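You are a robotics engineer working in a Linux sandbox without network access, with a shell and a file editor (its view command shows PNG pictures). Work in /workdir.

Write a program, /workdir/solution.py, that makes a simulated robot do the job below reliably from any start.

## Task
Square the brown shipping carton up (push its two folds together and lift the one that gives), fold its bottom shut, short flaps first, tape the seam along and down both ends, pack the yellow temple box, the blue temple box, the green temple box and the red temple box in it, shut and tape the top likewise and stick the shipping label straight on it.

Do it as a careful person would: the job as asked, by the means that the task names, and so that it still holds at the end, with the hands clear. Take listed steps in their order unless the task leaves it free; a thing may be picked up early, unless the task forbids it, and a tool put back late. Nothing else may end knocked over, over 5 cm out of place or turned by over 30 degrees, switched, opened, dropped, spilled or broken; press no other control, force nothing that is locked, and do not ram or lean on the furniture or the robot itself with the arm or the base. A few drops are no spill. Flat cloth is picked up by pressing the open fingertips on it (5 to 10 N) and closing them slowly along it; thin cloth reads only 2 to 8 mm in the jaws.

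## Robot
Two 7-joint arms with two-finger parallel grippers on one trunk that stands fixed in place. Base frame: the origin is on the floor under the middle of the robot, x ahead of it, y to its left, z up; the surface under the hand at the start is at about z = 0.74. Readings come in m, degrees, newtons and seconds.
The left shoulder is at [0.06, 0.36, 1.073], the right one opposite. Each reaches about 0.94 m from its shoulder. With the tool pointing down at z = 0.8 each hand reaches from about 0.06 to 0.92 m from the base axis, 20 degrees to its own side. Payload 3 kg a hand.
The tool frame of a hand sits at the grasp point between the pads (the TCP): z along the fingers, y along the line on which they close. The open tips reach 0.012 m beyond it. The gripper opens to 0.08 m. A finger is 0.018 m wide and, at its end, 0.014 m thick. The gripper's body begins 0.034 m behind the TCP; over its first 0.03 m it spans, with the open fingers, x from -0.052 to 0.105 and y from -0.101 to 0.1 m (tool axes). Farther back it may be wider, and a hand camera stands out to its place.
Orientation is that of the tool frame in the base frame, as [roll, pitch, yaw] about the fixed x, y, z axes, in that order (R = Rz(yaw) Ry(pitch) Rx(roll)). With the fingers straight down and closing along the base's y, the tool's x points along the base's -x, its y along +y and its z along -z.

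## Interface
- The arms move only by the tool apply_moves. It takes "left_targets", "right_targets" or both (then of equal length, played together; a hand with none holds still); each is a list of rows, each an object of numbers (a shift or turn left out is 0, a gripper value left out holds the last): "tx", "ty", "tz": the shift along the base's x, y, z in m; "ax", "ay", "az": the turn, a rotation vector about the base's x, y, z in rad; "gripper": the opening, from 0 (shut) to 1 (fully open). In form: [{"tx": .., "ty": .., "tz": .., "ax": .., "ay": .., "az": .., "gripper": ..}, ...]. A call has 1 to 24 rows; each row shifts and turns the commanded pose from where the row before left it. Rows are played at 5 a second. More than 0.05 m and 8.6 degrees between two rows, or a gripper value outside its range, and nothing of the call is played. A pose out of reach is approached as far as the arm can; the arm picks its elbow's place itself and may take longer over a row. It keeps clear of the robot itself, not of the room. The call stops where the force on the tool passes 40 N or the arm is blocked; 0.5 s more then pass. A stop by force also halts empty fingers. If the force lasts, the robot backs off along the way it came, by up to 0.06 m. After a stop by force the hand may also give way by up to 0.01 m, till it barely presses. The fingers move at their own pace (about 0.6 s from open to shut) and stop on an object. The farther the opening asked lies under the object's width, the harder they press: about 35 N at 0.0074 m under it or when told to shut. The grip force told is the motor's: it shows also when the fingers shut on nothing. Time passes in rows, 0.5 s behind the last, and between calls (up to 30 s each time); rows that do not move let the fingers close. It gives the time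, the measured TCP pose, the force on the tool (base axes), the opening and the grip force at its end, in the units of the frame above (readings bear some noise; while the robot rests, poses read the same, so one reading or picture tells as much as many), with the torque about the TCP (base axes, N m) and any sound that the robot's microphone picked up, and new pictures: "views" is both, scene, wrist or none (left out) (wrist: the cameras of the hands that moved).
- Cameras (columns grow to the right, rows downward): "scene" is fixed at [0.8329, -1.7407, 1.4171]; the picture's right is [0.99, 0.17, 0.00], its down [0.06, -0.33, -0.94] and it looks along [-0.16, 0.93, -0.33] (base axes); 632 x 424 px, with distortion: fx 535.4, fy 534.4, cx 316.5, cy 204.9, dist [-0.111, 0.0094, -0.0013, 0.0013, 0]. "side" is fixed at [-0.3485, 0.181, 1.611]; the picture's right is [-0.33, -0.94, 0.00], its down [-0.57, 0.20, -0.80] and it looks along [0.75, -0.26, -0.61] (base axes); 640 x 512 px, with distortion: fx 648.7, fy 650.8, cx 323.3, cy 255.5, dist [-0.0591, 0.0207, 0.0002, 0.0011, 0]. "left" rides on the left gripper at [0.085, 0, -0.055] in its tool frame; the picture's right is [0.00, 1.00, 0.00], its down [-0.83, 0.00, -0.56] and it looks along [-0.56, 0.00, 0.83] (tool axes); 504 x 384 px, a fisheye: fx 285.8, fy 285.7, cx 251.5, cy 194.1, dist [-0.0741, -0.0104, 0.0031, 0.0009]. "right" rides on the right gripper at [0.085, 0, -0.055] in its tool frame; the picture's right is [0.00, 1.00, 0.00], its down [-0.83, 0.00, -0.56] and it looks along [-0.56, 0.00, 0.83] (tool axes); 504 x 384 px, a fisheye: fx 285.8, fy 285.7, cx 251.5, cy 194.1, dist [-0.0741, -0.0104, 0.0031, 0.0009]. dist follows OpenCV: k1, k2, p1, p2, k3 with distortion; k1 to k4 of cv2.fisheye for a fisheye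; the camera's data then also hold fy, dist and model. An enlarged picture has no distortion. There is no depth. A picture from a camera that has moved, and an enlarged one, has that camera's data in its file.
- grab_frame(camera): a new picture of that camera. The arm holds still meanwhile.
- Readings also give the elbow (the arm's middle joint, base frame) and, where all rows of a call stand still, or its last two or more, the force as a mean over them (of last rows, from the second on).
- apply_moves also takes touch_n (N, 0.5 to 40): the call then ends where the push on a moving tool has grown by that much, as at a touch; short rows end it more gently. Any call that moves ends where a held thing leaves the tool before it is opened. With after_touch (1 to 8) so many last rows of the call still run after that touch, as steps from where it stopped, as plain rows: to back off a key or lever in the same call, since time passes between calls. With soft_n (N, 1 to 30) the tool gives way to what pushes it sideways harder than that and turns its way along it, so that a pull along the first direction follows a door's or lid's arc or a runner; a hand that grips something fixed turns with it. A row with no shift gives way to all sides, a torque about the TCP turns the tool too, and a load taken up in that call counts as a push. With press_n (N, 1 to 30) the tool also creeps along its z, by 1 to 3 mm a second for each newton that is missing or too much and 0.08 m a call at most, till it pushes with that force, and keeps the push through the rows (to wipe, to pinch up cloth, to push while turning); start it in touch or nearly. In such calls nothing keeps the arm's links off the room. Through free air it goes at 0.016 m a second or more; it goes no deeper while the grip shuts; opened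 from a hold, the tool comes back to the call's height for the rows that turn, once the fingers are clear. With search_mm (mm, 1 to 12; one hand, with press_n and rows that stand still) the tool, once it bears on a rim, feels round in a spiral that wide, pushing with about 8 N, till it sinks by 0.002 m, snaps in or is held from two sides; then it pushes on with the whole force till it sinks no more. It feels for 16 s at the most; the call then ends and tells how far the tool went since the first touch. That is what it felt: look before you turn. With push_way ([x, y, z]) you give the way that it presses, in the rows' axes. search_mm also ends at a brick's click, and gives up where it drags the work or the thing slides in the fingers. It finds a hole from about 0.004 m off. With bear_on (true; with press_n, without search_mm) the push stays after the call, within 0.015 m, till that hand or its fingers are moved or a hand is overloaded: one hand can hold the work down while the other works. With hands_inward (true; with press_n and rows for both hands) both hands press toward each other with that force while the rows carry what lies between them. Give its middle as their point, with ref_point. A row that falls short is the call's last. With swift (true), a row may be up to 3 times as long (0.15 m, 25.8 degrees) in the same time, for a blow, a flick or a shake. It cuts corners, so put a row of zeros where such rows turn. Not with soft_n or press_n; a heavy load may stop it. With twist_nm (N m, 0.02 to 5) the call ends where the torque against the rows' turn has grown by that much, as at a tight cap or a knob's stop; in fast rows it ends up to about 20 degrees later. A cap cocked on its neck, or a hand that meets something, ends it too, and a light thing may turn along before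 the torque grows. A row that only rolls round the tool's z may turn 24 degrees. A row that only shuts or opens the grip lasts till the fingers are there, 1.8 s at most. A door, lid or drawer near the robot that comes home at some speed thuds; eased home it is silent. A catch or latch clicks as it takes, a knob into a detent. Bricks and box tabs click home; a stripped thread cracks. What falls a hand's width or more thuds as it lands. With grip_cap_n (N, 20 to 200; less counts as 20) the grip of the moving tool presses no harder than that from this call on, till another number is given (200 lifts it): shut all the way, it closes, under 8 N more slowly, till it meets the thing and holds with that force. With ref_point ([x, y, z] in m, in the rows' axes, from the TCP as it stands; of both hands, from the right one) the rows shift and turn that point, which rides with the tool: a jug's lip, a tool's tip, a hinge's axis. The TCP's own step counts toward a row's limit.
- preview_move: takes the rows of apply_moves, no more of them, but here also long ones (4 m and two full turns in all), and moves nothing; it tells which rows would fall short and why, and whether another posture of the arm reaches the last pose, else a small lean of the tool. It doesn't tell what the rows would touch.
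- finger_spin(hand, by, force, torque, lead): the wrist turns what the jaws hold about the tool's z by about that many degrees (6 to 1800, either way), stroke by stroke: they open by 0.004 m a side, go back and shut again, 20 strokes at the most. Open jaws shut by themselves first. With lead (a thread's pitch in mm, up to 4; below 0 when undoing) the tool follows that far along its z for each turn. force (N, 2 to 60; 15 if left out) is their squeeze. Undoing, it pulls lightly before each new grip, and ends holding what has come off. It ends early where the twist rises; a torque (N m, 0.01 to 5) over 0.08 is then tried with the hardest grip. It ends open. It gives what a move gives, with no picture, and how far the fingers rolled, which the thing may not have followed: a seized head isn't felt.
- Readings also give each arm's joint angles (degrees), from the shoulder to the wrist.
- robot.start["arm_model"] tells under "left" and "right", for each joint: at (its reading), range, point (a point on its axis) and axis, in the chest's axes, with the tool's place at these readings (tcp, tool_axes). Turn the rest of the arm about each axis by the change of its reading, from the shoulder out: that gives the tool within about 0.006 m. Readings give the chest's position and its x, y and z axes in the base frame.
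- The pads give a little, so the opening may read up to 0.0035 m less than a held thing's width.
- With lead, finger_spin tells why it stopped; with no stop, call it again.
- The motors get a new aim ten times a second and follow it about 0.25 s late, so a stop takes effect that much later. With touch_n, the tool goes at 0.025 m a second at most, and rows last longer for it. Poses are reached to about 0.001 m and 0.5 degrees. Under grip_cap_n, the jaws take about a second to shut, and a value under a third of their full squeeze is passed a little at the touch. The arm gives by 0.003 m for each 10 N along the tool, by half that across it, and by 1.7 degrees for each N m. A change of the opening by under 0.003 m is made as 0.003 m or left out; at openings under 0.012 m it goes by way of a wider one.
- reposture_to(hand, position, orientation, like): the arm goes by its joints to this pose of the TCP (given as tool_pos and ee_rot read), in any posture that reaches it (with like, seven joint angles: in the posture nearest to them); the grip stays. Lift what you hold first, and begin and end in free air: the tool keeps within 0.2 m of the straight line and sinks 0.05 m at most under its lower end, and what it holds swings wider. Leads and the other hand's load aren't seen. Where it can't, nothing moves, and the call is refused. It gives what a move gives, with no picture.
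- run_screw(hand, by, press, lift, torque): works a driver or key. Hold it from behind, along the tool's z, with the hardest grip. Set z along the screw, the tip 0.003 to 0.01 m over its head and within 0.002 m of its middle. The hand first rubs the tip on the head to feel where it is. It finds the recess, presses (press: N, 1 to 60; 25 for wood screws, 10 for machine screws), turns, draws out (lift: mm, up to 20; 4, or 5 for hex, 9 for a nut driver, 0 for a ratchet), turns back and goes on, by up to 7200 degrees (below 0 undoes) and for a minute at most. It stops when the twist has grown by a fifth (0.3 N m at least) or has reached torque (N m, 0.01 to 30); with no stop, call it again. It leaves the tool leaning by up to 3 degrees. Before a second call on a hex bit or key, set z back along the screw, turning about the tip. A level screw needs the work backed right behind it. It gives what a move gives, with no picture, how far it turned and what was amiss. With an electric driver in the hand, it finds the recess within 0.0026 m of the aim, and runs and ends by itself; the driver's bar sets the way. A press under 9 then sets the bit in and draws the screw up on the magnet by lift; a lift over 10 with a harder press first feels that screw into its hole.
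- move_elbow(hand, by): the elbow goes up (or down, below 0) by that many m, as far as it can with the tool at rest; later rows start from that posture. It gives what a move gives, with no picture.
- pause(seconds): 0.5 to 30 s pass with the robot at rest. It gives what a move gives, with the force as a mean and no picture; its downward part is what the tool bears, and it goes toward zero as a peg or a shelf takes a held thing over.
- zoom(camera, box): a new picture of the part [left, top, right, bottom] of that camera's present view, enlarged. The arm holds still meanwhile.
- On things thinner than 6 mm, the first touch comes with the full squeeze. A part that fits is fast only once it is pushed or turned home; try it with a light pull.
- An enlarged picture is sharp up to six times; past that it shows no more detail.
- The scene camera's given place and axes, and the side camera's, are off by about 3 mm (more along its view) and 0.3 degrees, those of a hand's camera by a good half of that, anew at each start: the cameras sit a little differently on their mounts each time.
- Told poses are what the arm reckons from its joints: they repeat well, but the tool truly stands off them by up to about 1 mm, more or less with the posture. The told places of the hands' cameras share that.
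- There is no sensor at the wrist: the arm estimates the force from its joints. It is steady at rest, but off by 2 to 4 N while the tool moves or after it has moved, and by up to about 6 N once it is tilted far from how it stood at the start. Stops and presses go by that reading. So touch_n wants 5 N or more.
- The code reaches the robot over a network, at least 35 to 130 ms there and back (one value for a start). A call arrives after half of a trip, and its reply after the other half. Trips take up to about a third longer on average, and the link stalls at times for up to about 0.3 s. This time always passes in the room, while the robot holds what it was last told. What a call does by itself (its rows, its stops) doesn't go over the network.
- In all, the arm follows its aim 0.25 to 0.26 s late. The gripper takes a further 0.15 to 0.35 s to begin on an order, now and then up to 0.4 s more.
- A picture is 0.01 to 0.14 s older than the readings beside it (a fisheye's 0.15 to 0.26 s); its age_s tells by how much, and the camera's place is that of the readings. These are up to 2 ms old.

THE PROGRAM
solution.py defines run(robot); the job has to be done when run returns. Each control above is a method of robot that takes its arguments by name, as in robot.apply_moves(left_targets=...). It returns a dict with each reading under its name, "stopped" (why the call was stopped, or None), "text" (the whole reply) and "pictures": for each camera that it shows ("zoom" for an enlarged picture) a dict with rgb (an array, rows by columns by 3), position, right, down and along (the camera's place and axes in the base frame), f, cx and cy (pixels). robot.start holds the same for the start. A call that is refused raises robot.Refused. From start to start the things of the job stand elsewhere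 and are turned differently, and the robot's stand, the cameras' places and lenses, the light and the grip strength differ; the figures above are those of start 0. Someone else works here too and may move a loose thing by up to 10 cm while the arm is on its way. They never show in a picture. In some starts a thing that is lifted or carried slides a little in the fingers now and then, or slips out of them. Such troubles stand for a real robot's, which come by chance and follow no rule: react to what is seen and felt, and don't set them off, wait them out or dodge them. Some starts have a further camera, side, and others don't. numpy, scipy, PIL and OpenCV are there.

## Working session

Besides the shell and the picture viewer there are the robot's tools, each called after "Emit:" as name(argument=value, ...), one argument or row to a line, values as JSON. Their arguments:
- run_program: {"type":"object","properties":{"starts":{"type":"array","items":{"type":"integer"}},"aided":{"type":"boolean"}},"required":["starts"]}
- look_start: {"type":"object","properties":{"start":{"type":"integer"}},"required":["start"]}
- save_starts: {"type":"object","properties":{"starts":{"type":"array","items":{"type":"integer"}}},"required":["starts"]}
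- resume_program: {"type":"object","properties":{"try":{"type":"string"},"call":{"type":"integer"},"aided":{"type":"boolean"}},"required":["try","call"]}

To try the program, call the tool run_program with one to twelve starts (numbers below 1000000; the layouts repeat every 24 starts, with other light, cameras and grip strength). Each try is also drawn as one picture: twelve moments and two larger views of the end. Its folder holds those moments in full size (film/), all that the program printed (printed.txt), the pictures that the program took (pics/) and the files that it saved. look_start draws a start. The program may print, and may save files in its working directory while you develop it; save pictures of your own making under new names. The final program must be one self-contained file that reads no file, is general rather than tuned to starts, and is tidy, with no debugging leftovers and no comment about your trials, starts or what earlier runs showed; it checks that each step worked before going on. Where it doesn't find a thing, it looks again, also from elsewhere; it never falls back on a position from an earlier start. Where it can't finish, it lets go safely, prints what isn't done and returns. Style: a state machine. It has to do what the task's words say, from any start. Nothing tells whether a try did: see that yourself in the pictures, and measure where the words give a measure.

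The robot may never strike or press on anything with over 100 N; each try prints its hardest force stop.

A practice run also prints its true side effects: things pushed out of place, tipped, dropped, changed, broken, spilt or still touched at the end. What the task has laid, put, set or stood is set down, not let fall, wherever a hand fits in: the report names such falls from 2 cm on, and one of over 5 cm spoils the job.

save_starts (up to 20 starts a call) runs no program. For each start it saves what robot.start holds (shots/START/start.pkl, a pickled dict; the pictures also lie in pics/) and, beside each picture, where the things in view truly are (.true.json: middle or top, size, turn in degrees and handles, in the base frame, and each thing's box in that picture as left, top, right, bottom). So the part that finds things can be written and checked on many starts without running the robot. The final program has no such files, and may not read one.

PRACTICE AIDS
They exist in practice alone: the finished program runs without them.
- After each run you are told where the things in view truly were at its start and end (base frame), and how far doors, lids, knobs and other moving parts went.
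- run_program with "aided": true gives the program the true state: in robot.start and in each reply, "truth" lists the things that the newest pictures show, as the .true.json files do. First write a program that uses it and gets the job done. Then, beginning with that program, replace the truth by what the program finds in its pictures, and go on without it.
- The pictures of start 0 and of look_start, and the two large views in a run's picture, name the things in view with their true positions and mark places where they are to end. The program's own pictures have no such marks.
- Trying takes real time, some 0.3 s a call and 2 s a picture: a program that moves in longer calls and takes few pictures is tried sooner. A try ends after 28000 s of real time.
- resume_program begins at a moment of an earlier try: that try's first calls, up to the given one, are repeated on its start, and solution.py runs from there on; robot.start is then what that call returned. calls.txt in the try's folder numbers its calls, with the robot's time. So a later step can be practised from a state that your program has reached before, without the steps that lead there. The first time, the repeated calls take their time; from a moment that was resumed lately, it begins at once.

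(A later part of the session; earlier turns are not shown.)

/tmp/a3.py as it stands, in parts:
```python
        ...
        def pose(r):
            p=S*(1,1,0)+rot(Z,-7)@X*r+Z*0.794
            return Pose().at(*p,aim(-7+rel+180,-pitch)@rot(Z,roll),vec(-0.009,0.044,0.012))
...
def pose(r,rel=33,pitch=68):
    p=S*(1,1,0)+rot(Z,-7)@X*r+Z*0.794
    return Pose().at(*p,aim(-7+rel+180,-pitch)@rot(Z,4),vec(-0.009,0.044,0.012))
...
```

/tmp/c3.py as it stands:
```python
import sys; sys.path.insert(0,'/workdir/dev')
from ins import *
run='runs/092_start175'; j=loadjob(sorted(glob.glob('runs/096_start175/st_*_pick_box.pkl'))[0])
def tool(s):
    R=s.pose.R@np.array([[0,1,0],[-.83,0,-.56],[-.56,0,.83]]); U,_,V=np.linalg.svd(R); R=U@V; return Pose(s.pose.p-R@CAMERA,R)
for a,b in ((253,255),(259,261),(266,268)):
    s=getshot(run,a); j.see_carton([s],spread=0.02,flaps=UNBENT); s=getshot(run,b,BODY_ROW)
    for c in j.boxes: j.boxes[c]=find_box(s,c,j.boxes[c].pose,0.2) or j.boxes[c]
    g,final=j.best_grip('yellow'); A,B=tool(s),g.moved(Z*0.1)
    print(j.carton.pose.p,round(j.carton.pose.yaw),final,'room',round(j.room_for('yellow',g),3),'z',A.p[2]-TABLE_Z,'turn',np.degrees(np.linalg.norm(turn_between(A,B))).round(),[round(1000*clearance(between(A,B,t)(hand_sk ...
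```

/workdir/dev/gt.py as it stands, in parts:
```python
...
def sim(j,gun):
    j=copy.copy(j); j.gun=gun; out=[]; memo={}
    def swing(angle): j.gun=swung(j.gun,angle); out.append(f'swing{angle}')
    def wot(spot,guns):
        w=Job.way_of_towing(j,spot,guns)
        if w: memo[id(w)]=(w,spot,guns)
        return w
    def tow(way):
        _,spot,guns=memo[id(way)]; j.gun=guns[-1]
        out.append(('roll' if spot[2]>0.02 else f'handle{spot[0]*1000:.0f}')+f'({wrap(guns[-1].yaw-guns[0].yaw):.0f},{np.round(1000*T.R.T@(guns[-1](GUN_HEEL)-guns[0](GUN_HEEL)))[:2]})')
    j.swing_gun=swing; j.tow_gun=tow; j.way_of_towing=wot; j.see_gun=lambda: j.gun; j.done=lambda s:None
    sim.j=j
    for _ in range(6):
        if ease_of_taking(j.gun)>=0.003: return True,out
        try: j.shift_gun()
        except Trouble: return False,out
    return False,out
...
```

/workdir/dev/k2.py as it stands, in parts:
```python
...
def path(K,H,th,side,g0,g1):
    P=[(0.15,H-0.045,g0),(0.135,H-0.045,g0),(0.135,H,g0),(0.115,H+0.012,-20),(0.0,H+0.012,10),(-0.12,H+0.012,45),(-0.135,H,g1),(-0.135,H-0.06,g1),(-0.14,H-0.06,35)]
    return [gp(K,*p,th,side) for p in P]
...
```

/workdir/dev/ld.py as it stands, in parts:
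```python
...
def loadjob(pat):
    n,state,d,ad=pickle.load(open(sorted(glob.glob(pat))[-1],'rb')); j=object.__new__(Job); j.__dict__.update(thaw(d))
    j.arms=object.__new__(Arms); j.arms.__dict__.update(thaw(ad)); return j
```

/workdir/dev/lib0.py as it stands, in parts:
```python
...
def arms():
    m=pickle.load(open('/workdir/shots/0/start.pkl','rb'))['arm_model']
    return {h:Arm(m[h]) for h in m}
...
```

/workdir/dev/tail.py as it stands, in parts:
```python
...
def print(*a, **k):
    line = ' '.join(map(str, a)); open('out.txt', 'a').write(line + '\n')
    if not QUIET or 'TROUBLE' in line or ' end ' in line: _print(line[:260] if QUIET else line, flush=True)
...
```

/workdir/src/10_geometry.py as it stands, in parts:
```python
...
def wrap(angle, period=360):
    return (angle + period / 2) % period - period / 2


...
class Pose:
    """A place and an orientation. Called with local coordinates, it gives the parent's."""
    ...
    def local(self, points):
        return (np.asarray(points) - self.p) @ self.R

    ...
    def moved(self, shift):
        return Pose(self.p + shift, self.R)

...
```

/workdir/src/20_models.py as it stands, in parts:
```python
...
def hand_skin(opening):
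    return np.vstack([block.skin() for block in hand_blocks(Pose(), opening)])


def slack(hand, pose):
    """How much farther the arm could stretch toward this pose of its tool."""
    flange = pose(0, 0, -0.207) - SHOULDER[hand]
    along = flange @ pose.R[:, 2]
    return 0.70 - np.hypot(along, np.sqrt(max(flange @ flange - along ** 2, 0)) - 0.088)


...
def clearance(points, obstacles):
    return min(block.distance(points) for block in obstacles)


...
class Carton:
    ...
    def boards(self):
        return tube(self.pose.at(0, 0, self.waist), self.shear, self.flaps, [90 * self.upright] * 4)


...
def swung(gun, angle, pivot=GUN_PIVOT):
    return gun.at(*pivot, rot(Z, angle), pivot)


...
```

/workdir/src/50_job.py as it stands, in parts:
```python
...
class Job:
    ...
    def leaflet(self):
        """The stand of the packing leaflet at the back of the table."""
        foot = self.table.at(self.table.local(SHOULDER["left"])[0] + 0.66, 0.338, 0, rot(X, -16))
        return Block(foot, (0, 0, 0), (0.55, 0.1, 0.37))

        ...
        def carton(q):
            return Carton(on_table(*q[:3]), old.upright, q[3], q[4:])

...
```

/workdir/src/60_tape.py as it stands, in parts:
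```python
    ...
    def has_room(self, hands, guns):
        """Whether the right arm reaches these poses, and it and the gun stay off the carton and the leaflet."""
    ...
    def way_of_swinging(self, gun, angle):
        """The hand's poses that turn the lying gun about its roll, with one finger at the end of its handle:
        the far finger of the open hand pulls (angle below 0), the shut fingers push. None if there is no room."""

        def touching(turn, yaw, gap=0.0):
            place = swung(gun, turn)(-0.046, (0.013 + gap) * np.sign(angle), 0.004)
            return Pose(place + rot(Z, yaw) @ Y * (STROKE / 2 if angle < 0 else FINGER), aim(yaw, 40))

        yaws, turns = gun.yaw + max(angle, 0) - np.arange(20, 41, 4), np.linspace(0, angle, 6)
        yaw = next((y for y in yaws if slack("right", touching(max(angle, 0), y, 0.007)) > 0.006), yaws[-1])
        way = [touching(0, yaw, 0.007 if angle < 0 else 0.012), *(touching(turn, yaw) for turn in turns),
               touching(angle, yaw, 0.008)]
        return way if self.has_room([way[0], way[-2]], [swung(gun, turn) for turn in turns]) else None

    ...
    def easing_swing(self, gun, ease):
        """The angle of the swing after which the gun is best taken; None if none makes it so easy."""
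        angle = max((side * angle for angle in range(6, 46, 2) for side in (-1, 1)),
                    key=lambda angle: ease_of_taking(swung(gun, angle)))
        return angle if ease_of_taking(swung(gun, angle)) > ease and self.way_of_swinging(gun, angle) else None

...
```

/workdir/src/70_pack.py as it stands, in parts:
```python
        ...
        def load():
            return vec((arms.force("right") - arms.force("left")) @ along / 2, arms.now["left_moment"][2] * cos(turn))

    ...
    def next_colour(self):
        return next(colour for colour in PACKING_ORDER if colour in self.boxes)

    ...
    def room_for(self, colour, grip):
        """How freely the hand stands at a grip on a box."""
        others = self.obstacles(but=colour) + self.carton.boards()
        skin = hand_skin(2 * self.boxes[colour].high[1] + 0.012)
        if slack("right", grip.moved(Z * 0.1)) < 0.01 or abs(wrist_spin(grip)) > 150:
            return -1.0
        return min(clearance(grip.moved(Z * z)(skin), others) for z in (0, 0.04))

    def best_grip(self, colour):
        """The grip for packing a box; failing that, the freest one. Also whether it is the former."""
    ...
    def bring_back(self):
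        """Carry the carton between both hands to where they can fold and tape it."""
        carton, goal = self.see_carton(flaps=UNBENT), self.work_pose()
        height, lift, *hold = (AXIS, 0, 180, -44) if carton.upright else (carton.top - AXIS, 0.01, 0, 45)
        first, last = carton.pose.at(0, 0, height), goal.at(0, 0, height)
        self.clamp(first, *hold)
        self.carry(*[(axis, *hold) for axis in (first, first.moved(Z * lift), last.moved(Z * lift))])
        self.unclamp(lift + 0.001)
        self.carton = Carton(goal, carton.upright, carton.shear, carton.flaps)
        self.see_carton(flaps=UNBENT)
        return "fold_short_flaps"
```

```bash
cd /workdir && cp -r src hist/src_098 && python3 - <<'E'
import re
p='src/60_tape.py'; s=open(p).read()
old=s[s.index("        def touching(turn, yaw, gap=0.0):"):s.index("        return way if self.has_room([way[0], way[-2]]")]
new='''        def touching(turn, yaw, pitch, gap=0.0):
            place = swung(gun, turn)(-0.046, (0.013 + gap) * np.sign(angle), 0.004)
            return Pose(place + rot(Z, yaw) @ Y * (STROKE / 2 if angle < 0 else FINGER), aim(yaw, pitch))

        farthest, turns = max(angle, 0), np.linspace(0, angle, 6)
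        leans = [(gun.yaw + farthest - askew, pitch) for pitch in (20, 40) for askew in range(20, 41, 4)]
        lean = next((lean for lean in leans if slack("right", touching(farthest, *lean, 0.007)) > 0.006), leans[-1])
        way = [touching(0, *lean, 0.007 if angle < 0 else 0.012), *(touching(turn, *lean) for turn in turns),
               touching(angle, *lean, 0.008)]
'''
s=s.replace(old,new); open(p,'w').write(s)
p='src/70_pack.py'; s=open(p).read()
old='''        height, lift, *hold = (AXIS, 0, 180, -44) if carton.upright else (carton.top - AXIS, 0.01, 0, 45)
        first, last = carton.pose.at(0, 0, height), goal.at(0, 0, height)
'''
new='''        height, lift, *hold = (AXIS + 0.007, 0, 180, -44) if carton.upright else (carton.top - AXIS, 0.01, 0, 45)
        slant = rot(Y, -4 * carton.upright)      # the right hand passes over the tape gun
        first, last = carton.pose.at(0, 0, height, slant), goal.at(0, 0, height, slant)
'''
assert old in s; s=s.replace(old,new); open(p,'w').write(s)
p='dev/gt.py'; s=open(p).read()
s=s.replace("j.done=lambda s:None","j.done=lambda s:None; j.press_seam=lambda:None")
s=s.replace("def swing(angle): j.gun=swung(j.gun,angle); out.append(f'swing{angle}')","def swing(angle): w=j.way_of_swinging(j.gun,angle); j.gun=swung(j.gun,angle); out.append(f'swing{angle:.0f}@{np.degrees(np.arccos(-w[0].R[2,2])):.0f}')")
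open(p,'w').write(s)
E
./build.sh && cat dev/ins.py dev/ld.py dev/tail.py; ls dev; python3 dev/gt.py
```

```text
resume=
2224 solution.py
from ld import *
def white(run): return white_of(loadpic(run+'/pics/000_right.png'))
def getshot(run,n,last=FINGER_ROW): return Shot(loadpic(f'{run}/pics/{n:03d}_right.png'),white(run),[],last)
def gather():
    out=[]
    for run in sorted(glob.glob('runs/0[6-9]*')):
        if int(run[5:8])<69 or not os.path.exists(run+'/pics/000_right.png'): continue
        for f in sorted(glob.glob(run+'/pics/*_right.json')):
            if 'true' in f: continue
            d=json.load(open(f))
            if 'along' not in d: continue
            if not (1.15<d['position'][2]<1.18 and d['along'][2]<-0.88): continue
            n=int(os.path.basename(f)[:3]); s=getshot(run,n)
            R=s.pose.R; tool=R@np.array([[0,1,0],[-.83,0,-.56],[-.56,0,.83]]); 
            rim=s.pose.p+tool@(0.24*vec(-sin(20),0,cos(20)))
            if abs(rim[2]-0.9288)>0.008: continue
            c=Carton(on_table(*rim[:2],bearing(-tool[:,0])-90),True)
            p=Patch(s,s.pose(np.array([[[0.0,0.03,0.1],[0.025,0.03,0.1],[-0.025,0.03,0.1],[0,0.015,0.1]]])))
            rgb=s.picture['rgb'][285:320,235:270].reshape(-1,3).mean(0)
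            out.append((run,n,c.pose.p,c.pose.yaw))
    return out
if __name__=='__main__':
    o=gather(); print(len(o)); keep=[]
    for run,n,p,yaw in o:
        s=getshot(run,n); c=Carton(on_table(*p[:2],yaw),True)
        sights=carton_sights([s],c.pose(0,0,0.07),0.26)
        sc=agreement(sights,corners_of(c.boards()))
        # held box: bright sticker and colour between the fingers
        v=Patch(s,s.pose(np.dstack(np.meshgrid(np.linspace(-0.035,0.035,40),np.linspace(0.0,0.018,8))+(np.full((8,40),0.1),))))
        held=max((v.evidence(k)>0.3).mean() for k in PACKING_ORDER)>0.08
        if not held and sc>-0.2: keep.append((run,n,p,yaw))
    print(len(keep)); pickle.dump(keep,open('/tmp/inside.pkl','wb'))
    print(collections.Counter(k[0][5:] for k in keep))
"load the built sources without the dev tail; helpers to load pictures and states"
import glob,json,pickle,sys,os
sys.path.insert(0,'/workdir/dev')
exec(''.join(open(f).read() for f in sorted(glob.glob('/workdir/src/[1-9]*.py'))))
np.set_printoptions(precision=3,suppress=True,linewidth=200)
def loadpic(f):
    d=json.load(open(f[:-4]+'.json')); d['rgb']=cv2.imread(f)[:,:,::-1].copy(); return d
def loadshot(f,last_row=FINGER_ROW):
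    run=os.path.dirname(f); cam=f[:-4].split('_')[-1]; st=sorted(glob.glob(run+'/../st_*.pkl'))[0]
    return Shot(loadpic(f),pickle.load(open(st,'rb'))[3]['white'][cam],[],last_row)
def thaw(x):
    if isinstance(x,tuple) and len(x)==3 and isinstance(x[0],str) and x[0]=='obj':
        o=object.__new__(globals()[x[1]]); o.__dict__.update(thaw(x[2])); return o
    return {k:thaw(v) for k,v in x.items()} if isinstance(x,dict) else [thaw(v) for v in x] if isinstance(x,list) else x
def loadjob(pat):
    n,state,d,ad=pickle.load(open(sorted(glob.glob(pat))[-1],'rb')); j=object.__new__(Job); j.__dict__.update(thaw(d))
    j.arms=object.__new__(Arms); j.arms.__dict__.update(thaw(ad)); return j


# ======== DEV ========
import pickle, os, glob, time, traceback, sys
np.set_printoptions(precision=3, suppress=True, linewidth=200)
_fit = fit; LOG = [0]
def fit(sights, model, *a, **k):
    r = _fit(sights, model, *a, **k); ims = []
    for v, w in sights:
        im = np.dstack([w * 100 + 128] * 3).astype(np.uint8); im[~v.shown] = (90, 60, 60)
        cs, _ = cv2.findContours(v.outline(model(r[0])), cv2.RETR_LIST, cv2.CHAIN_APPROX_NONE); cv2.drawContours(im, cs, -1, (0, 0, 255), 1)
        cv2.putText(im, f'{r[1]:.2f}', (5, 25), 0, 0.8, (0, 255, 255), 2); ims.append(im)
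    LOG.append(r[1]); cv2.imwrite(f'fit_{D.n:03d}_{len(LOG):03d}.jpg', np.hstack(ims)); return r
class D: heard = ''; n = 0; truth = {}; job = None
class Proxy:
    def __init__(s, r): s._r = r; s.start = r.start; s.Refused = r.Refused
    def __getattr__(s, k):
        def f(**a):
            r = getattr(s._r, k)(**a); D.n += 1; D.heard += ' ' + (r.get('heard') or '')
            for t in r.get('truth') or []: D.truth[t['name'].replace('brown shipping ', '')] = dict(t, n=D.n)
            D.log.write(f"{D.n} {k} t={r.get('t')} " + ' '.join(f"{h[0]}{mm(r[h + '_tool_pos'])} F{mm(r[h + '_ft_force'], 1)} w{r[h + '_width'] * 1000:.1f} q{mm(r[h + '_joint angles'], 1)}" for h in SHOULDER if h + '_width' in r and (h + '_targets' in a or a.get('hand') == h)) + f" {r.get('heard') or ''} {r.get('stopped') or ''} {' '.join(l for l in r.get('text', '').splitlines() if 'out of reach' in l)} | {joints()} {cart() if D.job and D.job.carton else ''}\n"); D.log.flush()
            return r
        return f
def mm(x, k=1000): return '[' + ' '.join(f'{a * k:.0f}' for a in x) + ']'
def joints():
    o = ''
    for n, t in sorted(D.truth.items()):
        if 'now' in t and abs(t['now']) > 1.5 and 'back wall' not in n and 'right wall' not in n and t['n'] >= D.n - 2:
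            w = n.split()[1:]; o += {'back': 'K'}.get(w[0], w[0][0].upper()) + w[1][0] + f"{t['now']:.0f} "
    return o
def rep(tag='', hands=('left', 'right'), pic=None, jt=True):
    j = D.job; a = j.arms
    if pic: a.call('grab_frame', camera=pic)
    K = j.carton.pose if j.carton else j.flat or Pose()
    print(' ', D.n, tag, joints() if jt else '', ' '.join(f"{h[0]}{mm(K.local(a.pose(h).p))} F{mm(a.force(h) @ K.R, 1)} w{a.opening(h) * 1000:.0f} e{np.linalg.norm(a.pose(h).p - a.target[h].p) * 1000:.0f}" for h in hands), flush=True)
_see = Job.see_carton
def see(s, *a, **k):
    old = s.carton
    try: return _see(s, *a, **k)
    finally:
        c = s.carton; o = f"  {D.n} see d{mm(old.pose.local(c.pose.p)[:2])} y{c.pose.yaw:.1f} sh{c.shear:.0f} fl{mm(c.flaps, 1)} s{LOG[-1]:.2f}"
        t = D.truth.get('carton')
        if t and t['n'] >= D.n - 2:
            b = vec(cos(c.shear), sin(c.shear), 0) * SHORT / 2 + Y * BOARD / 2; p = c.pose.local(t['centre'])
            o += f" err{mm((p - b * np.sign(p[1]))[:2])} {wrap(t['yaw'] - c.pose.yaw, 180):.1f} " + joints()
        print(o, flush=True)
Job.see_carton = see
_seel = Job.see_lying
def seel(s, *a, **k):
    old = s.flat
    try: return _seel(s, *a, **k)
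    finally:
        t = D.truth.get('carton'); print(f"  {D.n} lying d{mm(old.local(s.flat.p)[:2])} sh{s.shear:.0f} s{LOG[-1]:.2f}", f"err{mm(s.flat.local(t['centre'])[:2])} {t['yaw'] - s.flat.yaw:.1f} " + joints() if t else '', flush=True)
Job.see_lying = seel
def dev_job(robot):
    D.log = open('log.txt', 'w'); robot = Proxy(robot); state = 'survey'
    if RESUME:
        D.n, state, d, ad = pickle.load(open(RESUME, 'rb'))
        def thaw(x):
            if isinstance(x, tuple) and len(x) == 3 and isinstance(x[0], str) and x[0] == 'obj':
                o = object.__new__(globals()[x[1]]); o.__dict__.update(thaw(x[2])); return o
            return {k: thaw(v) for k, v in x.items()} if isinstance(x, dict) else [thaw(v) for v in x] if isinstance(x, list) else x
        robot.start = dict(robot.start, pictures={h: {'rgb': np.ones((384, 504, 3))} for h in SHOULDER})
        job = Job(robot); job.__dict__.update(thaw(d)); now = job.arms.now; job.arms.__dict__.update(thaw(ad)); job.arms.now.update(now)
    else: job = Job(robot)
    for h in SHOULDER:
        if np.linalg.norm(job.arms.pose(h).p - job.arms.target[h].p) > 0.02: job.arms.settle(h)
    D.job = job; return job, START or state
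def save(job, state):
    def freeze(x):
        if isinstance(x, (Pose, Block, Carton)): return ('obj', type(x).__name__, freeze(x.__dict__))
        return {k: freeze(v) for k, v in x.items() if k not in ('pictures', 'truth')} if isinstance(x, dict) else [freeze(v) for v in x] if isinstance(x, list) else x
    pickle.dump((D.n, state, freeze({k: v for k, v in job.__dict__.items() if k != 'arms'}), freeze({k: v for k, v in job.arms.__dict__.items() if k != 'robot'})), open(f'st_{D.n:03d}_{state}.pkl', 'wb'))
QUIET = False; _print = print
def print(*a, **k):
    line = ' '.join(map(str, a)); open('out.txt', 'a').write(line + '\n')
    if not QUIET or 'TROUBLE' in line or ' end ' in line: _print(line[:260] if QUIET else line, flush=True)
def run(robot):
    job, state = dev_job(robot); t0 = time.time(); first = True; visits = collections.Counter()
    while state and hasattr(job, state) and (first or state != STOP):
        visits[state] += 1
        if visits[state] > (4 if RECOVERY.get(state) == state else 14): state = 'give_up'
        save(job, state); print(D.n, state, f"t={job.arms.now['t']:.0f} real={time.time() - t0:.0f}", flush=True); first = False
        try: state = getattr(job, state)()
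        except Trouble as e:
            print(D.n, 'TROUBLE', state, str(e)[:130], [f'{f.name}:{f.lineno}' for f in traceback.extract_tb(sys.exc_info()[2])[1:3]]); rep()
            state = RECOVERY.get(state, 'give_up')
    save(job, state); print(D.n, 'end', state, f"real={time.time() - t0:.0f}", job.to_do, {k: v for k, v in visits.items() if k in ('shift_box', 'take_gun', 'pick_box')})
def zoom_at(cam, P, half=60):
    sys.path.insert(0,'/workdir/dev'); import lib0
    a=D.job.arms; pic=a.call('grab_frame',camera=cam)['pictures'][cam] if cam not in D.__dict__ else getattr(D,cam); setattr(D,cam,pic) if cam in('scene','side') else None
    u,v=lib0.project(pic,P)[0]; H,W=pic['rgb'].shape[:2]; hv=half*H/W
    u=np.clip(u,half,W-half); v=np.clip(v,hv,H-hv); a.call('zoom',camera=cam,box=[int(u-half),int(v-hv),int(u+half),int(v+hv)])
_sg = Job.see_gun
def sg(s):
    g = _sg(s); t = D.truth.get('red tape gun'); h = s.gun_home
    print(f"  {D.n} gun y{g.yaw:.0f} moved{mm(s.table.R.T @ (g(GUN_MIDDLE) - h(GUN_MIDDLE)))} slack{slack('right', g @ GUN_GRIP) * 1000:.0f} s{LOG[-1]:.2f}", f"err{mm(g.local(t['handles'][0]))} {t['yaw'] - g.yaw:.0f}" if t and t['n'] >= D.n - 1 else '', flush=True); return g
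Job.see_gun = sg
_sh = Job.see_gun_in_hand
def sh(s):
    try: _sh(s)
    finally:
        g = s.arms.pose('right') @ s.grip.inverse(); t = D.truth.get('red tape gun')
        print(f"  {D.n} inhand d{mm(s.grip.p - GUN_GRIP.p)} piv{np.degrees(turn_between(GUN_GRIP, s.grip)[1]):.1f} s{LOG[-1]:.2f} w{s.arms.opening('right') * 1000:.1f} grip{s.arms.now['right_gripper_force']:.0f}", f"err h{mm(g.local(t['handles'][0]))} c{mm(g.local(t['centre']) - GUN_MIDDLE)}" if t and t['n'] >= D.n - 1 else '', flush=True)
Job.see_gun_in_hand = sh
def cart():
    c = D.job.carton; t = D.truth.get('carton')
    if not t or t['n'] < D.n - 2: return ''
    b = Y * (SHORT + BOARD) / 2; p = c.pose.local(t['centre'])
    return f"cart{mm((p - b * np.sign(p[1]))[:2])} {wrap(t['yaw'] - c.pose.yaw, 180):.1f}"
_lt = Job.lay_tape
def lt(s, *st):
    n = D.n; D.heard = ''
    try: return _lt(s, *st)
    finally:
        a = s.arms; K = s.carton.pose; r = s.grip.local(ROLLER)
        print(f"  {n}-{D.n} lay {st[0][0]*1000:.0f}..{st[-1][0]*1000:.0f} depth{s.depth*1000:.1f} w{a.opening('right')*1000:.1f} q{mm(a.joints('right'), 1)} {cart()} {''.join(w[0] for w in D.heard.split())}", flush=True)
Job.lay_tape = lt
_sb = Job.see_boxes
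def sb(s, reach):
    old = dict(getattr(D, 'boxes', {})); r = _sb(s, reach); o = ''; D.boxes = {**old, **{c: s.boxes[c].pose.p for c in r}}
    o += ''.join(f' MOVED {c}{mm(s.boxes[c].pose.p - old[c])}' for c in r if c in old and np.linalg.norm(s.boxes[c].pose.p - old[c]) > 0.015)
    for c in r:
        t = D.truth.get(c + ' temple box'); b = s.boxes[c]
        o += f" {c[0]}{'N' * int(b.high[2] > 0.04)}" + (f"{mm(b.pose.local(t['centre'])[:2])}{wrap(t['yaw'] - b.pose.yaw, 180):.0f}" if t and t['n'] >= D.n - 1 else '')
    print(f"  {D.n} boxes{o}", flush=True); return r
Job.see_boxes = sb
_hb = Job.see_held_box
def hb(s, shot, c):
    try: return _hb(s, shot, c)
    finally:
        t = D.truth.get(c + ' temple box'); h = s.held
        print(f"  {D.n} held c{mm(h.pose(0, 0, h.high[2] / 2))} tilt{np.degrees(np.arcsin(h.pose.R[0, 2])):.0f} s{LOG[-1]:.2f} w{s.arms.opening('right') * 1000:.0f}", f"true{mm(s.arms.pose('right').local(t['centre']))}" if t and t['n'] >= D.n - 1 else '', flush=True)
Job.see_held_box = hb
_li = Job.look_inside
def li(s):
    r = _li(s); K = s.carton.pose
    print(f"  {D.n} inside", ' '.join(c[0] + mm(v) for c, v in r.items()), '| true', ' '.join(f"{c[0]}{mm(K.local(t['centre']))}{wrap(t['yaw'] - K.yaw - 90, 180):.0f}" for c in r for t in [D.truth.get(c + ' temple box')] if t and t['n'] >= D.n - 1), flush=True); return r
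Job.look_inside = li
_ssl = Job.see_stuck_label
def ssl(s):
    r = _ssl(s); t = D.truth.get('shipping label'); K = s.carton.pose
    print(f"  {D.n} stuck {mm(K.local(r.p)[:2])} {wrap(r.yaw - K.yaw, 180):.1f} s{LOG[-1]:.2f}", f"true{mm(K.local(t['centre']))} {wrap(t['yaw'] - D.truth['carton']['yaw'], 90):.0f} tilt{t['tilt']}" if t else ''); return r
Job.see_stuck_label = ssl
_bl = bare_length
def bare_length(shots, c):
    r = _bl(shots, c); print(f"  {D.n} bare {r * 1000:.0f}"); return r
_bo = Job.bear_on
def bo(s, st):
    try: return _bo(s, st)
    finally:
        if st[1] == -90 or st[1] == 90: print(f"    {D.n} bear {st[0] * 1000:.0f} {lag(s, st)} d{s.depth * 1000:.1f}")
def lag(s, st):
    a = s.arms; r = s.grip.local(ROLLER); n = s.carton.pose.R @ vec(sin(st[1]), 0, cos(st[1]))
    return f"lag{(a.pose('right')(r) - a.target['right'](r)) @ n * 1000:.1f} F{a.force('right') @ n:.1f}"
Job.bear_on = bo
_sr = Job.set_roller
def sr(s, st, cant=0):
    old = Job.see_gun_in_hand
    def spy(s): print(f"    {D.n} free {lag(s, st)} cant{cant}"); return old(s)
    Job.see_gun_in_hand = spy
    try: return _sr(s, st, cant)
    finally: Job.see_gun_in_hand = old
Job.set_roller = sr
_carry = Job.carry
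def carry(s, *st):
    try: return _carry(s, *st)
    finally:
        A, turn, tilt = st[-1]; B = A.at(0, 0, 0, rot(X, turn)); t = D.truth.get('carton'); a = s.arms
        if t: 
            p = B.local(t['centre']); print(f"  {D.n} carried gap{s.gap*1000:.0f} skew{s.skew:.1f} N{(a.force('right') - a.force('left')) @ A.R[:, 0] / 2:.1f} F{mm(p)} lag{wrap(np.degrees(np.arctan2(p[2], p[1])) - np.degrees(np.arctan2(0.0228, 0.0868 * np.sign(p[1])))):.0f} n{t['n']}")
Job.carry = carry
_tg = Job.tow_gun
def tg(s, way):
    n = D.n
    try: return _tg(s, way)
    finally: print(f"  {n}-{D.n} tow {len(way)} from{mm(way[0].p)} to{mm(way[-1].p)} slack{slack('right', way[0]) * 1000:.0f}")
Job.tow_gun = tg
__pycache__
calls.py
col.py
exp_label.py
f1.py
f2.py
f3.py
f4.py
f5.py
g1.py
g10.py
g11.py
g12.py
g12b.py
g2.py
g3.py
g4.py
g5.py
g6.py
g7.py
g8.py
g9.py
gs.py
gt.py
ins.py
ins2.py
ins3.py
k1.py
k2.py
k3.py
k4.py
kin.py
l1.py
l2.py
last.sh
lay.pkl
lay.py
ld.py
lib0.py
m.png
mock.py
mos.py
ov1.py
ov2.py
p1.py
piv.py
plan.py
q1.py
s1.py
s2.py
s3.py
s4.py
s5.py
seq.py
t1.py
t2.py
tab.py
tab2.py
tab3.py
tab4.py
tail.py
to.py
top.py
v1.py
v2.py
vb.py
vs.py
vt.py
w1.py
w2.py
w3.py
w4.py
x.txt
0 True ['swing-24@20'] | ['swing20@20'] back 0.005 0.1s
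1 True ['swing-28@40'] | ['swing24@20'] back 0.005 0.1s
2 True ['swing-28@40'] | ['swing24@20'] back 0.005 0.1s
3 True ['swing-26@40'] | ['swing22@20'] back 0.005 0.1s
4 True ['swing-24@20'] | ['swing20@20'] back 0.005 0.1s
5 True ['swing-30@40'] | ['swing26@20'] back 0.005 0.1s
6 True ['handle-52(0,[  6. -40.])', 'roll(0,[-45. -21.])', 'swing-34@40'] | ['swing30@40', 'roll(0,[39. 56.])'] back 0.008 1.2s
7 True ['swing-28@40'] | ['swing24@20'] back 0.005 0.0s
8 True ['swing-36@40'] | ['swing32@40'] back 0.005 0.1s
9 True ['swing-24@20'] | ['swing20@20'] back 0.005 0.1s
10 True ['swing-30@40'] | ['swing26@20'] back 0.005 0.1s
11 True ['swing-28@40'] | ['swing24@20'] back 0.005 0.1s
12 True ['swing-28@40'] | ['swing24@20'] back 0.005 0.1s
13 True ['swing-26@20'] | ['swing22@20'] back 0.005 0.1s
15 True ['swing-28@40'] | ['swing24@20'] back 0.005 0.1s
16 True ['swing-28@40'] | ['swing24@20'] back 0.005 0.1s
17 True ['swing-26@40'] | ['swing22@20'] back 0.005 0.1s
18 True ['swing-30@40'] | ['swing26@20'] back 0.005 0.1s
19 True ['swing-30@40'] | ['swing26@20'] back 0.005 0.1s
20 True ['swing-34@40'] | ['swing30@20'] back 0.005 0.1s
21 True ['swing-30@40'] | ['swing26@20'] back 0.005 0.1s
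22 True ['swing-28@40'] | ['swing24@20'] back 0.005 0.0s
23 True ['swing-24@20'] | ['swing20@20'] back 0.005 0.0s
180 (True, ['roll(0,[-38. -82.])', 'handle-25(-90,[0. 0.])'])
```

```bash
cd /workdir && cat > /tmp/d1.py <<'E'
import sys; sys.path.insert(0,'/workdir/dev')
from ins import *
seen={}
for f in sorted(glob.glob('runs/0[7-9]*/st_*_find_gun_home.pkl')):
    s=int(f.split('start')[1].split('/')[0])%24; j=loadjob(f)
    if j.gun_place is None and not j.carton.upright and s not in seen: seen[s]=j
for s,j in sorted(seen.items()):
    g=j.gun; a=j.easing_swing(g,0.003) or 0
    print(s,[round(np.linalg.norm((x(-0.046,0,0)-SHOULDER['right'])[:2]),3) for x in (g,swung(g,a))])
E
python3 /tmp/d1.py; grep -n "blocked" runs/09[3-7]*/out.txt | head
```

```text
0 [np.float64(0.821), np.float64(0.742)]
1 [np.float64(0.847), np.float64(0.753)]
2 [np.float64(0.848), np.float64(0.76)]
3 [np.float64(0.843), np.float64(0.76)]
4 [np.float64(0.822), np.float64(0.742)]
5 [np.float64(0.849), np.float64(0.755)]
6 [np.float64(0.928), np.float64(0.928)]
7 [np.float64(0.846), np.float64(0.757)]
8 [np.float64(0.871), np.float64(0.758)]
9 [np.float64(0.817), np.float64(0.737)]
10 [np.float64(0.852), np.float64(0.758)]
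11 [np.float64(0.844), np.float64(0.755)]
12 [np.float64(0.844), np.float64(0.756)]
13 [np.float64(0.801), np.float64(0.713)]
15 [np.float64(0.847), np.float64(0.76)]
16 [np.float64(0.845), np.float64(0.756)]
17 [np.float64(0.843), np.float64(0.759)]
18 [np.float64(0.849), np.float64(0.756)]
19 [np.float64(0.85), np.float64(0.756)]
20 [np.float64(0.865), np.float64(0.757)]
21 [np.float64(0.849), np.float64(0.756)]
22 [np.float64(0.844), np.float64(0.756)]
23 [np.float64(0.824), np.float64(0.744)]
runs/097_start30/out.txt:81:502 TROUBLE shift_gun stopped in row 5 (right hand): the arm was blocked (forearm on something outside); the commanded pose is now the measured one ['shift_gun:1216', 'swing_gun:1162']
runs/097_start30/out.txt:126:606 TROUBLE tidy_gun stopped in row 4 (right hand): the arm was blocked (forearm on something outside); the commanded pose is now the measured one ['tidy_gun:1459', 'swing_gun:1162']
```

```bash
cd /workdir && python3 - <<'E'
p='src/60_tape.py'; s=open(p).read()
old=s[s.index("        def touching(turn, yaw, pitch, gap=0.0):"):s.index("        return way if self.has_room([way[0], way[-2]]")]
new='''        def touching(turn, yaw, gap=0.0):
            place = swung(gun, turn)(-0.046, (0.013 + gap) * np.sign(angle), 0.004)
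            return Pose(place + rot(Z, yaw) @ Y * (STROKE / 2 if angle < 0 else FINGER), aim(yaw, pitch))

        farthest, turns = max(angle, 0), np.linspace(0, angle, 6)
        pitch = 40 if np.linalg.norm((swung(gun, farthest).p - SHOULDER["right"])[:2]) > 0.8 else 20
        yaws = gun.yaw + farthest - np.arange(20, 41, 4)
        yaw = next((y for y in yaws if slack("right", touching(farthest, y, 0.007)) > 0.006), yaws[-1])
        way = [touching(0, yaw, 0.007 if angle < 0 else 0.012), *(touching(turn, yaw) for turn in turns),
               touching(angle, yaw, 0.008)]
'''
s=s.replace(old,new); open(p,'w').write(s)
E
python3 dev/gt.py | grep -c @20; sed -n 76,90p runs/097_start30/out.txt; sed -n 118,130p runs/097_start30/out.txt; ls runs/097_start30/*.pkl | tr '\n' ' '; cat > /tmp/d2.py <<'E'
import sys; sys.path.insert(0,'/workdir/dev')
from ins import *
for f in sorted(glob.glob('runs/097*/st_*_shift_gun.pkl'))+sorted(glob.glob('runs/097*/st_*_tidy_gun.pkl')):
    j=loadjob(f); g=j.gun; a=j.easing_swing(g,0.003) or 0
    print(f,g.p,round(g.yaw),a,[round(np.linalg.norm((x.p-SHOULDER['right'])[:2]),3) for x in (g,swung(g,a))])
E
python3 /tmp/d2.py
```

```text
0
489 shift_gun t=1011 real=588
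  489-496 tow 7 from[779 -435 802] to[794 -517 802] slack136
  500 gun y-15 moved[37 -15 0] slack52 s0.81 
500 take_gun t=1037 real=621
500 shift_gun t=1037 real=621
502 TROUBLE shift_gun stopped in row 5 (right hand): the arm was blocked (forearm on something outside); the commanded pose is now the measured one ['shift_gun:1216', 'swing_gun:1162']
  502  Kb90 Kt88 Fb90 Ft87 Lb90 Lt90 Lw89 Rt90  l[-103 1 122] F[2 -2 6] w48 e12 r[307 -24 40] F[-2 0 2] w0 e0
502 recover_taping t=1042 real=625
503 look_again_for_gun t=1046 real=629
  508 see d[-0 0] y-58.7 sh91 fl[90 90 90 90] s0.88 err[2 -2] -0.3 Kb90 Kt90 Fb90 Ft90 Lb90 Lt90 Lw89 Rt90 
  510 gun y-14 moved[38 -15 0] slack51 s0.82 
510 take_gun t=1056 real=645
510 shift_gun t=1056 real=645
  516 gun y14 moved[64 -32 0] slack13 s0.84 
516 take_gun t=1068 real=659
585 lay_gun_down t=1200 real=865
  586 inhand d[2 -0 -0] piv0.0 s0.51 w21.8 grip39 err h[0 0 1] c[0 -1 0]
591 check_tape t=1210 real=877
  596 see d[2 -1] y-58.6 sh91 fl[90 90 90 90] s0.90 err[1 0] -0.4 Kt90 Ft90 Lt90 Lw89 Rb90 Rt90 
  596 bare 0
596 tidy_gun t=1223 real=889
  598 gun y14 moved[66 -29 0] slack9 s0.83 err[-1 -2 0] 0
  604 gun y-23 moved[36 -4 0] slack49 s0.82 err[-1 1 0] -0
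606 TROUBLE tidy_gun stopped in row 4 (right hand): the arm was blocked (forearm on something outside); the commanded pose is now the measured one ['tidy_gun:1459', 'swing_gun:1162']
  606  Kb90 Kt90 Fb90 Ft90 Lt90 Lw89 Rb90 Rt90  l[-219 -52 417] F[1 -1 -1] w0 e1 r[316 -6 74] F[-1 -0 1] w80 e0
606 recover_labelling t=1246 real=905
612 take_label t=1260 real=915
  616 see d[-0 -1] y-58.9 sh91 fl[90 90 90 90] s0.85 err[1 1] -0.1 Kb90 Kt90 Ft90 Lb90 Lt90 Lw89 Rt90 
runs/097_start30/st_249_tape_left_end.pkl runs/097_start30/st_268_return_gun.pkl runs/097_start30/st_274_lay_gun_down.pkl runs/097_start30/st_280_check_tape.pkl runs/097_start30/st_285_turn_over.pkl runs/097_start30/st_314_check_packing.pkl runs/097_start30/st_316_pick_box.pkl runs/097_start30/st_324_shift_box.pkl runs/097_start30/st_330_check_packing.pkl runs/097_start30/st_332_pick_box.pkl runs/097_start30/st_340_place_box.pkl runs/097_start30/st_356_check_packing.pkl runs/097_start30/st_358_pick_box.pkl runs/097_start30/st_366_place_box.pkl runs/097_start30/st_382_check_packing.pkl runs/097_start30/st_384_pick_box.pkl runs/097_start30/st_392_place_box.pkl runs/097_start30/st_408_check_packing.pkl runs/097_start30/st_410_pick_box.pkl runs/097_start30/st_418_place_box.pkl runs/097_start30/st_428_check_packing.pkl runs/097_start30/st_430_bring_back.pkl runs/097_start30/st_451_fold_short_flaps.pkl runs/097_start30/st_473_fold_long_flaps.pkl runs/097_start30/st_487_find_gun_home.pkl runs/097_start30/st_489_shift_gun.pkl runs/097_start30/st_489_take_gun.pkl runs/097_start30/st_500_shift_gun.pkl runs/097_start30/st_500_take_gun.pkl runs/097_start30/st_502_recover_taping.pkl runs/097_start30/st_503_look_again_for_gun.pkl runs/097_start30/st_510_shift_gun.pkl runs/097_start30/st_510_take_gun.pkl runs/097_start30/st_516_take_gun.pkl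 runs/097_start30/st_522_bring_gun.pkl runs/097_start30/st_526_tape_right_end.pkl runs/097_start30/st_536_tape_seam.pkl runs/097_start30/st_562_tape_left_end.pkl runs/097_start30/st_579_return_gun.pkl runs/097_start30/st_585_lay_gun_down.pkl runs/097_start30/st_591_check_tape.pkl runs/097_start30/st_596_tidy_gun.pkl runs/097_start30/st_606_recover_labelling.pkl runs/097_start30/st_612_take_label.pkl runs/097_start30/st_630_lay_label.pkl runs/097_start30/st_641_press_label.pkl runs/097_start30/st_659_None.pkl runs/097_start30/st_489_shift_gun.pkl [ 0.792 -0.474  0.769] -42 0 [np.float64(0.741), np.float64(0.741)]
runs/097_start30/st_500_shift_gun.pkl [ 0.795 -0.552  0.769] -15 26 [np.float64(0.76), np.float64(0.791)]
runs/097_start30/st_510_shift_gun.pkl [ 0.795 -0.556  0.769] -14 26 [np.float64(0.761), np.float64(0.795)]
runs/097_start30/st_596_tidy_gun.pkl [ 0.81  -0.631  0.769] 14 -6 [np.float64(0.798), np.float64(0.787)]
```

```bash
cd /workdir && cat > /tmp/d3.py <<'E'
import sys; sys.path.insert(0,'/workdir/dev')
from ins import *
out=[]
for f in sorted(glob.glob('runs/0[7-9]*/st_*_place_box.pkl')+glob.glob('runs/0[7-9]*/st_*_shift_box.pkl')):
    try:
        j=loadjob(f); c=j.next_colour(); g,fin=j.best_grip(c); r=j.room_for(c,g)
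    except Exception as e: continue
    skin=hand_skin(2*j.boxes[c].high[1]+0.012)
    rc=min(clearance(g.moved(Z*z)(skin),j.carton.boards()) for z in (0,0.04))
    r10=clearance(g.moved(Z*0.1)(hand_skin(STROKE)),j.carton.boards()+[j.leaflet()])
    out.append((r,rc,r10,f[5:],c,fin))
print(len(out))
for o in sorted(out)[:14]: print('%.4f %.4f %.4f'%o[:3],*o[3:])
print()
for o in sorted(out,key=lambda o:o[2])[:8]: print('%.4f %.4f %.4f'%o[:3],*o[3:])
E
python3 /tmp/d3.py; python3 /tmp/c3.py
```

```text
230
-0.0486 0.0783 -0.0468 096_start179/st_293_shift_box.pkl red False
-0.0302 0.0749 -0.0232 080_start35/st_284_shift_box.pkl red False
-0.0287 0.0782 -0.0217 089_start155/st_317_shift_box.pkl red False
-0.0080 0.1996 0.1272 081_start68/st_248_shift_box.pkl blue False
0.0022 0.2170 0.1012 089_start159/st_276_shift_box.pkl green False
0.0026 0.0836 0.0689 085_start122/st_265_place_box.pkl green True
0.0032 0.0210 0.0230 096_start175/st_212_place_box.pkl yellow True
0.0032 0.0894 0.0660 078_start2/st_259_place_box.pkl green True
0.0032 0.0372 0.0395 085_start127/st_210_place_box.pkl yellow True
0.0033 0.0693 0.0736 089_start164/st_231_place_box.pkl yellow True
0.0034 0.0395 0.0418 079_start7/st_207_place_box.pkl yellow True
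0.0040 0.0279 0.0361 089_start154/st_287_shift_box.pkl green False
0.0048 0.0636 0.0645 078_start0/st_255_place_box.pkl green True
0.0048 0.0666 0.0653 085_start120/st_266_place_box.pkl green True

-0.0486 0.0783 -0.0468 096_start179/st_293_shift_box.pkl red False
-0.0302 0.0749 -0.0232 080_start35/st_284_shift_box.pkl red False
-0.0287 0.0782 -0.0217 089_start155/st_317_shift_box.pkl red False
0.0141 0.0141 0.0156 089_start156/st_220_shift_box.pkl yellow False
0.0143 0.0143 0.0161 089_start155/st_226_place_box.pkl yellow True
0.0070 0.0157 0.0178 081_start60/st_209_place_box.pkl yellow True
0.0166 0.0166 0.0184 079_start4/st_220_shift_box.pkl yellow False
0.0174 0.0174 0.0193 089_start152/st_226_shift_box.pkl yellow False
[ 0.666 -0.268  0.74 ] -78 False room -0.001 z 0.25728302751786014 turn 22.0 [94, 77, 61, 47, 30, 17, 6, -1, -2]
[ 0.666 -0.271  0.74 ] -77 False room -0.001 z 0.25697731640208243 turn 38.0 [62, 48, 36, 28, 27, 22, 8, 0, -1]
[ 0.677 -0.269  0.74 ] -80 False room 0.005 z 0.2545943451323378 turn 38.0 [70, 58, 49, 44, 38, 24, 11, 7, 7]
```

```bash
cd /workdir && cat > /tmp/d4.py <<'E'
import sys; sys.path.insert(0,'/workdir/dev')
from ins import *
for f in ('096_start179/st_293_shift_box.pkl','080_start35/st_284_shift_box.pkl','089_start155/st_317_shift_box.pkl','081_start68/st_248_shift_box.pkl'):
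    j=loadjob('runs/'+f); c=j.next_colour(); b=j.boxes[c]
    print(f,j.table.local(b.pose.p),round(wrap(b.pose.yaw-j.table.yaw,180)),'leaflet',j.table.local(j.leaflet().pose.p),'carton',j.table.local(j.carton.pose.p),'label',j.table.local(j.label.p), 'held',j.held.pose.p, j.table.local(j.arms.pose('right').p))
E
python3 /tmp/d4.py; grep -n "^2[89][0-9] \|^  2[89][0-9] " runs/096_start179/out.txt | cut -c1-150; python3 - <<'E'
import json,glob
f=sorted(glob.glob('/workdir/shots/11/pics/*side.true.json')+glob.glob('/workdir/shots/11/pics/*scene.true.json'))
d=json.load(open(f[0]))
for t in (d if isinstance(d,list) else d['things']): 
    if 'leaf' in t['name'] or 'pack' in t['name']: print(t)
E
```

```text
096_start179/st_293_shift_box.pkl [-0.06   0.376  0.   ] 12 leaflet [-0.145  0.338  0.   ] carton [0.088 0.134 0.   ] label [-0.243  0.462  0.075] held [0.028 0.    0.04 ] [-0.1    0.367  0.078]
080_start35/st_284_shift_box.pkl [-0.082  0.342  0.   ] 17 leaflet [-0.154  0.338  0.   ] carton [0.094 0.133 0.   ] label [-0.269  0.411  0.075] held [0.028 0.    0.04 ] [-0.12   0.329  0.078]
089_start155/st_317_shift_box.pkl [-0.086  0.343  0.   ] 17 leaflet [-0.155  0.338  0.   ] carton [0.094 0.134 0.   ] label [-0.271  0.415  0.075] held [0.028 0.    0.04 ] [-0.122  0.331  0.078]
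081_start68/st_248_shift_box.pkl [-0.315  0.262  0.   ] 8 leaflet [-0.207  0.338  0.   ] carton [0.052 0.144 0.   ] label [-0.281  0.377  0.075] held [0.028 0.    0.04 ] [-0.355  0.257  0.079]
83:283 check_packing t=576 real=713
84:  285 see d[-2 0] y-74.4 sh92 fl[0 -0 0 -1] s0.75 err[-1 1] 0.4 Kb90 Fb90 Lw88 Rb90 
85:  285 inside y[-125 -80] b[71 115] g[-80 -36] | true y[-99 15 24]2 b[96 16 24]-1 g[-57 17 24]2
86:285 pick_box t=578 real=718
87:  287 boxes r[-2 -1]1
88:  289 boxes r[2 1]1
89:293 shift_box t=595 real=733
90:299 check_packing t=604 real=744
```

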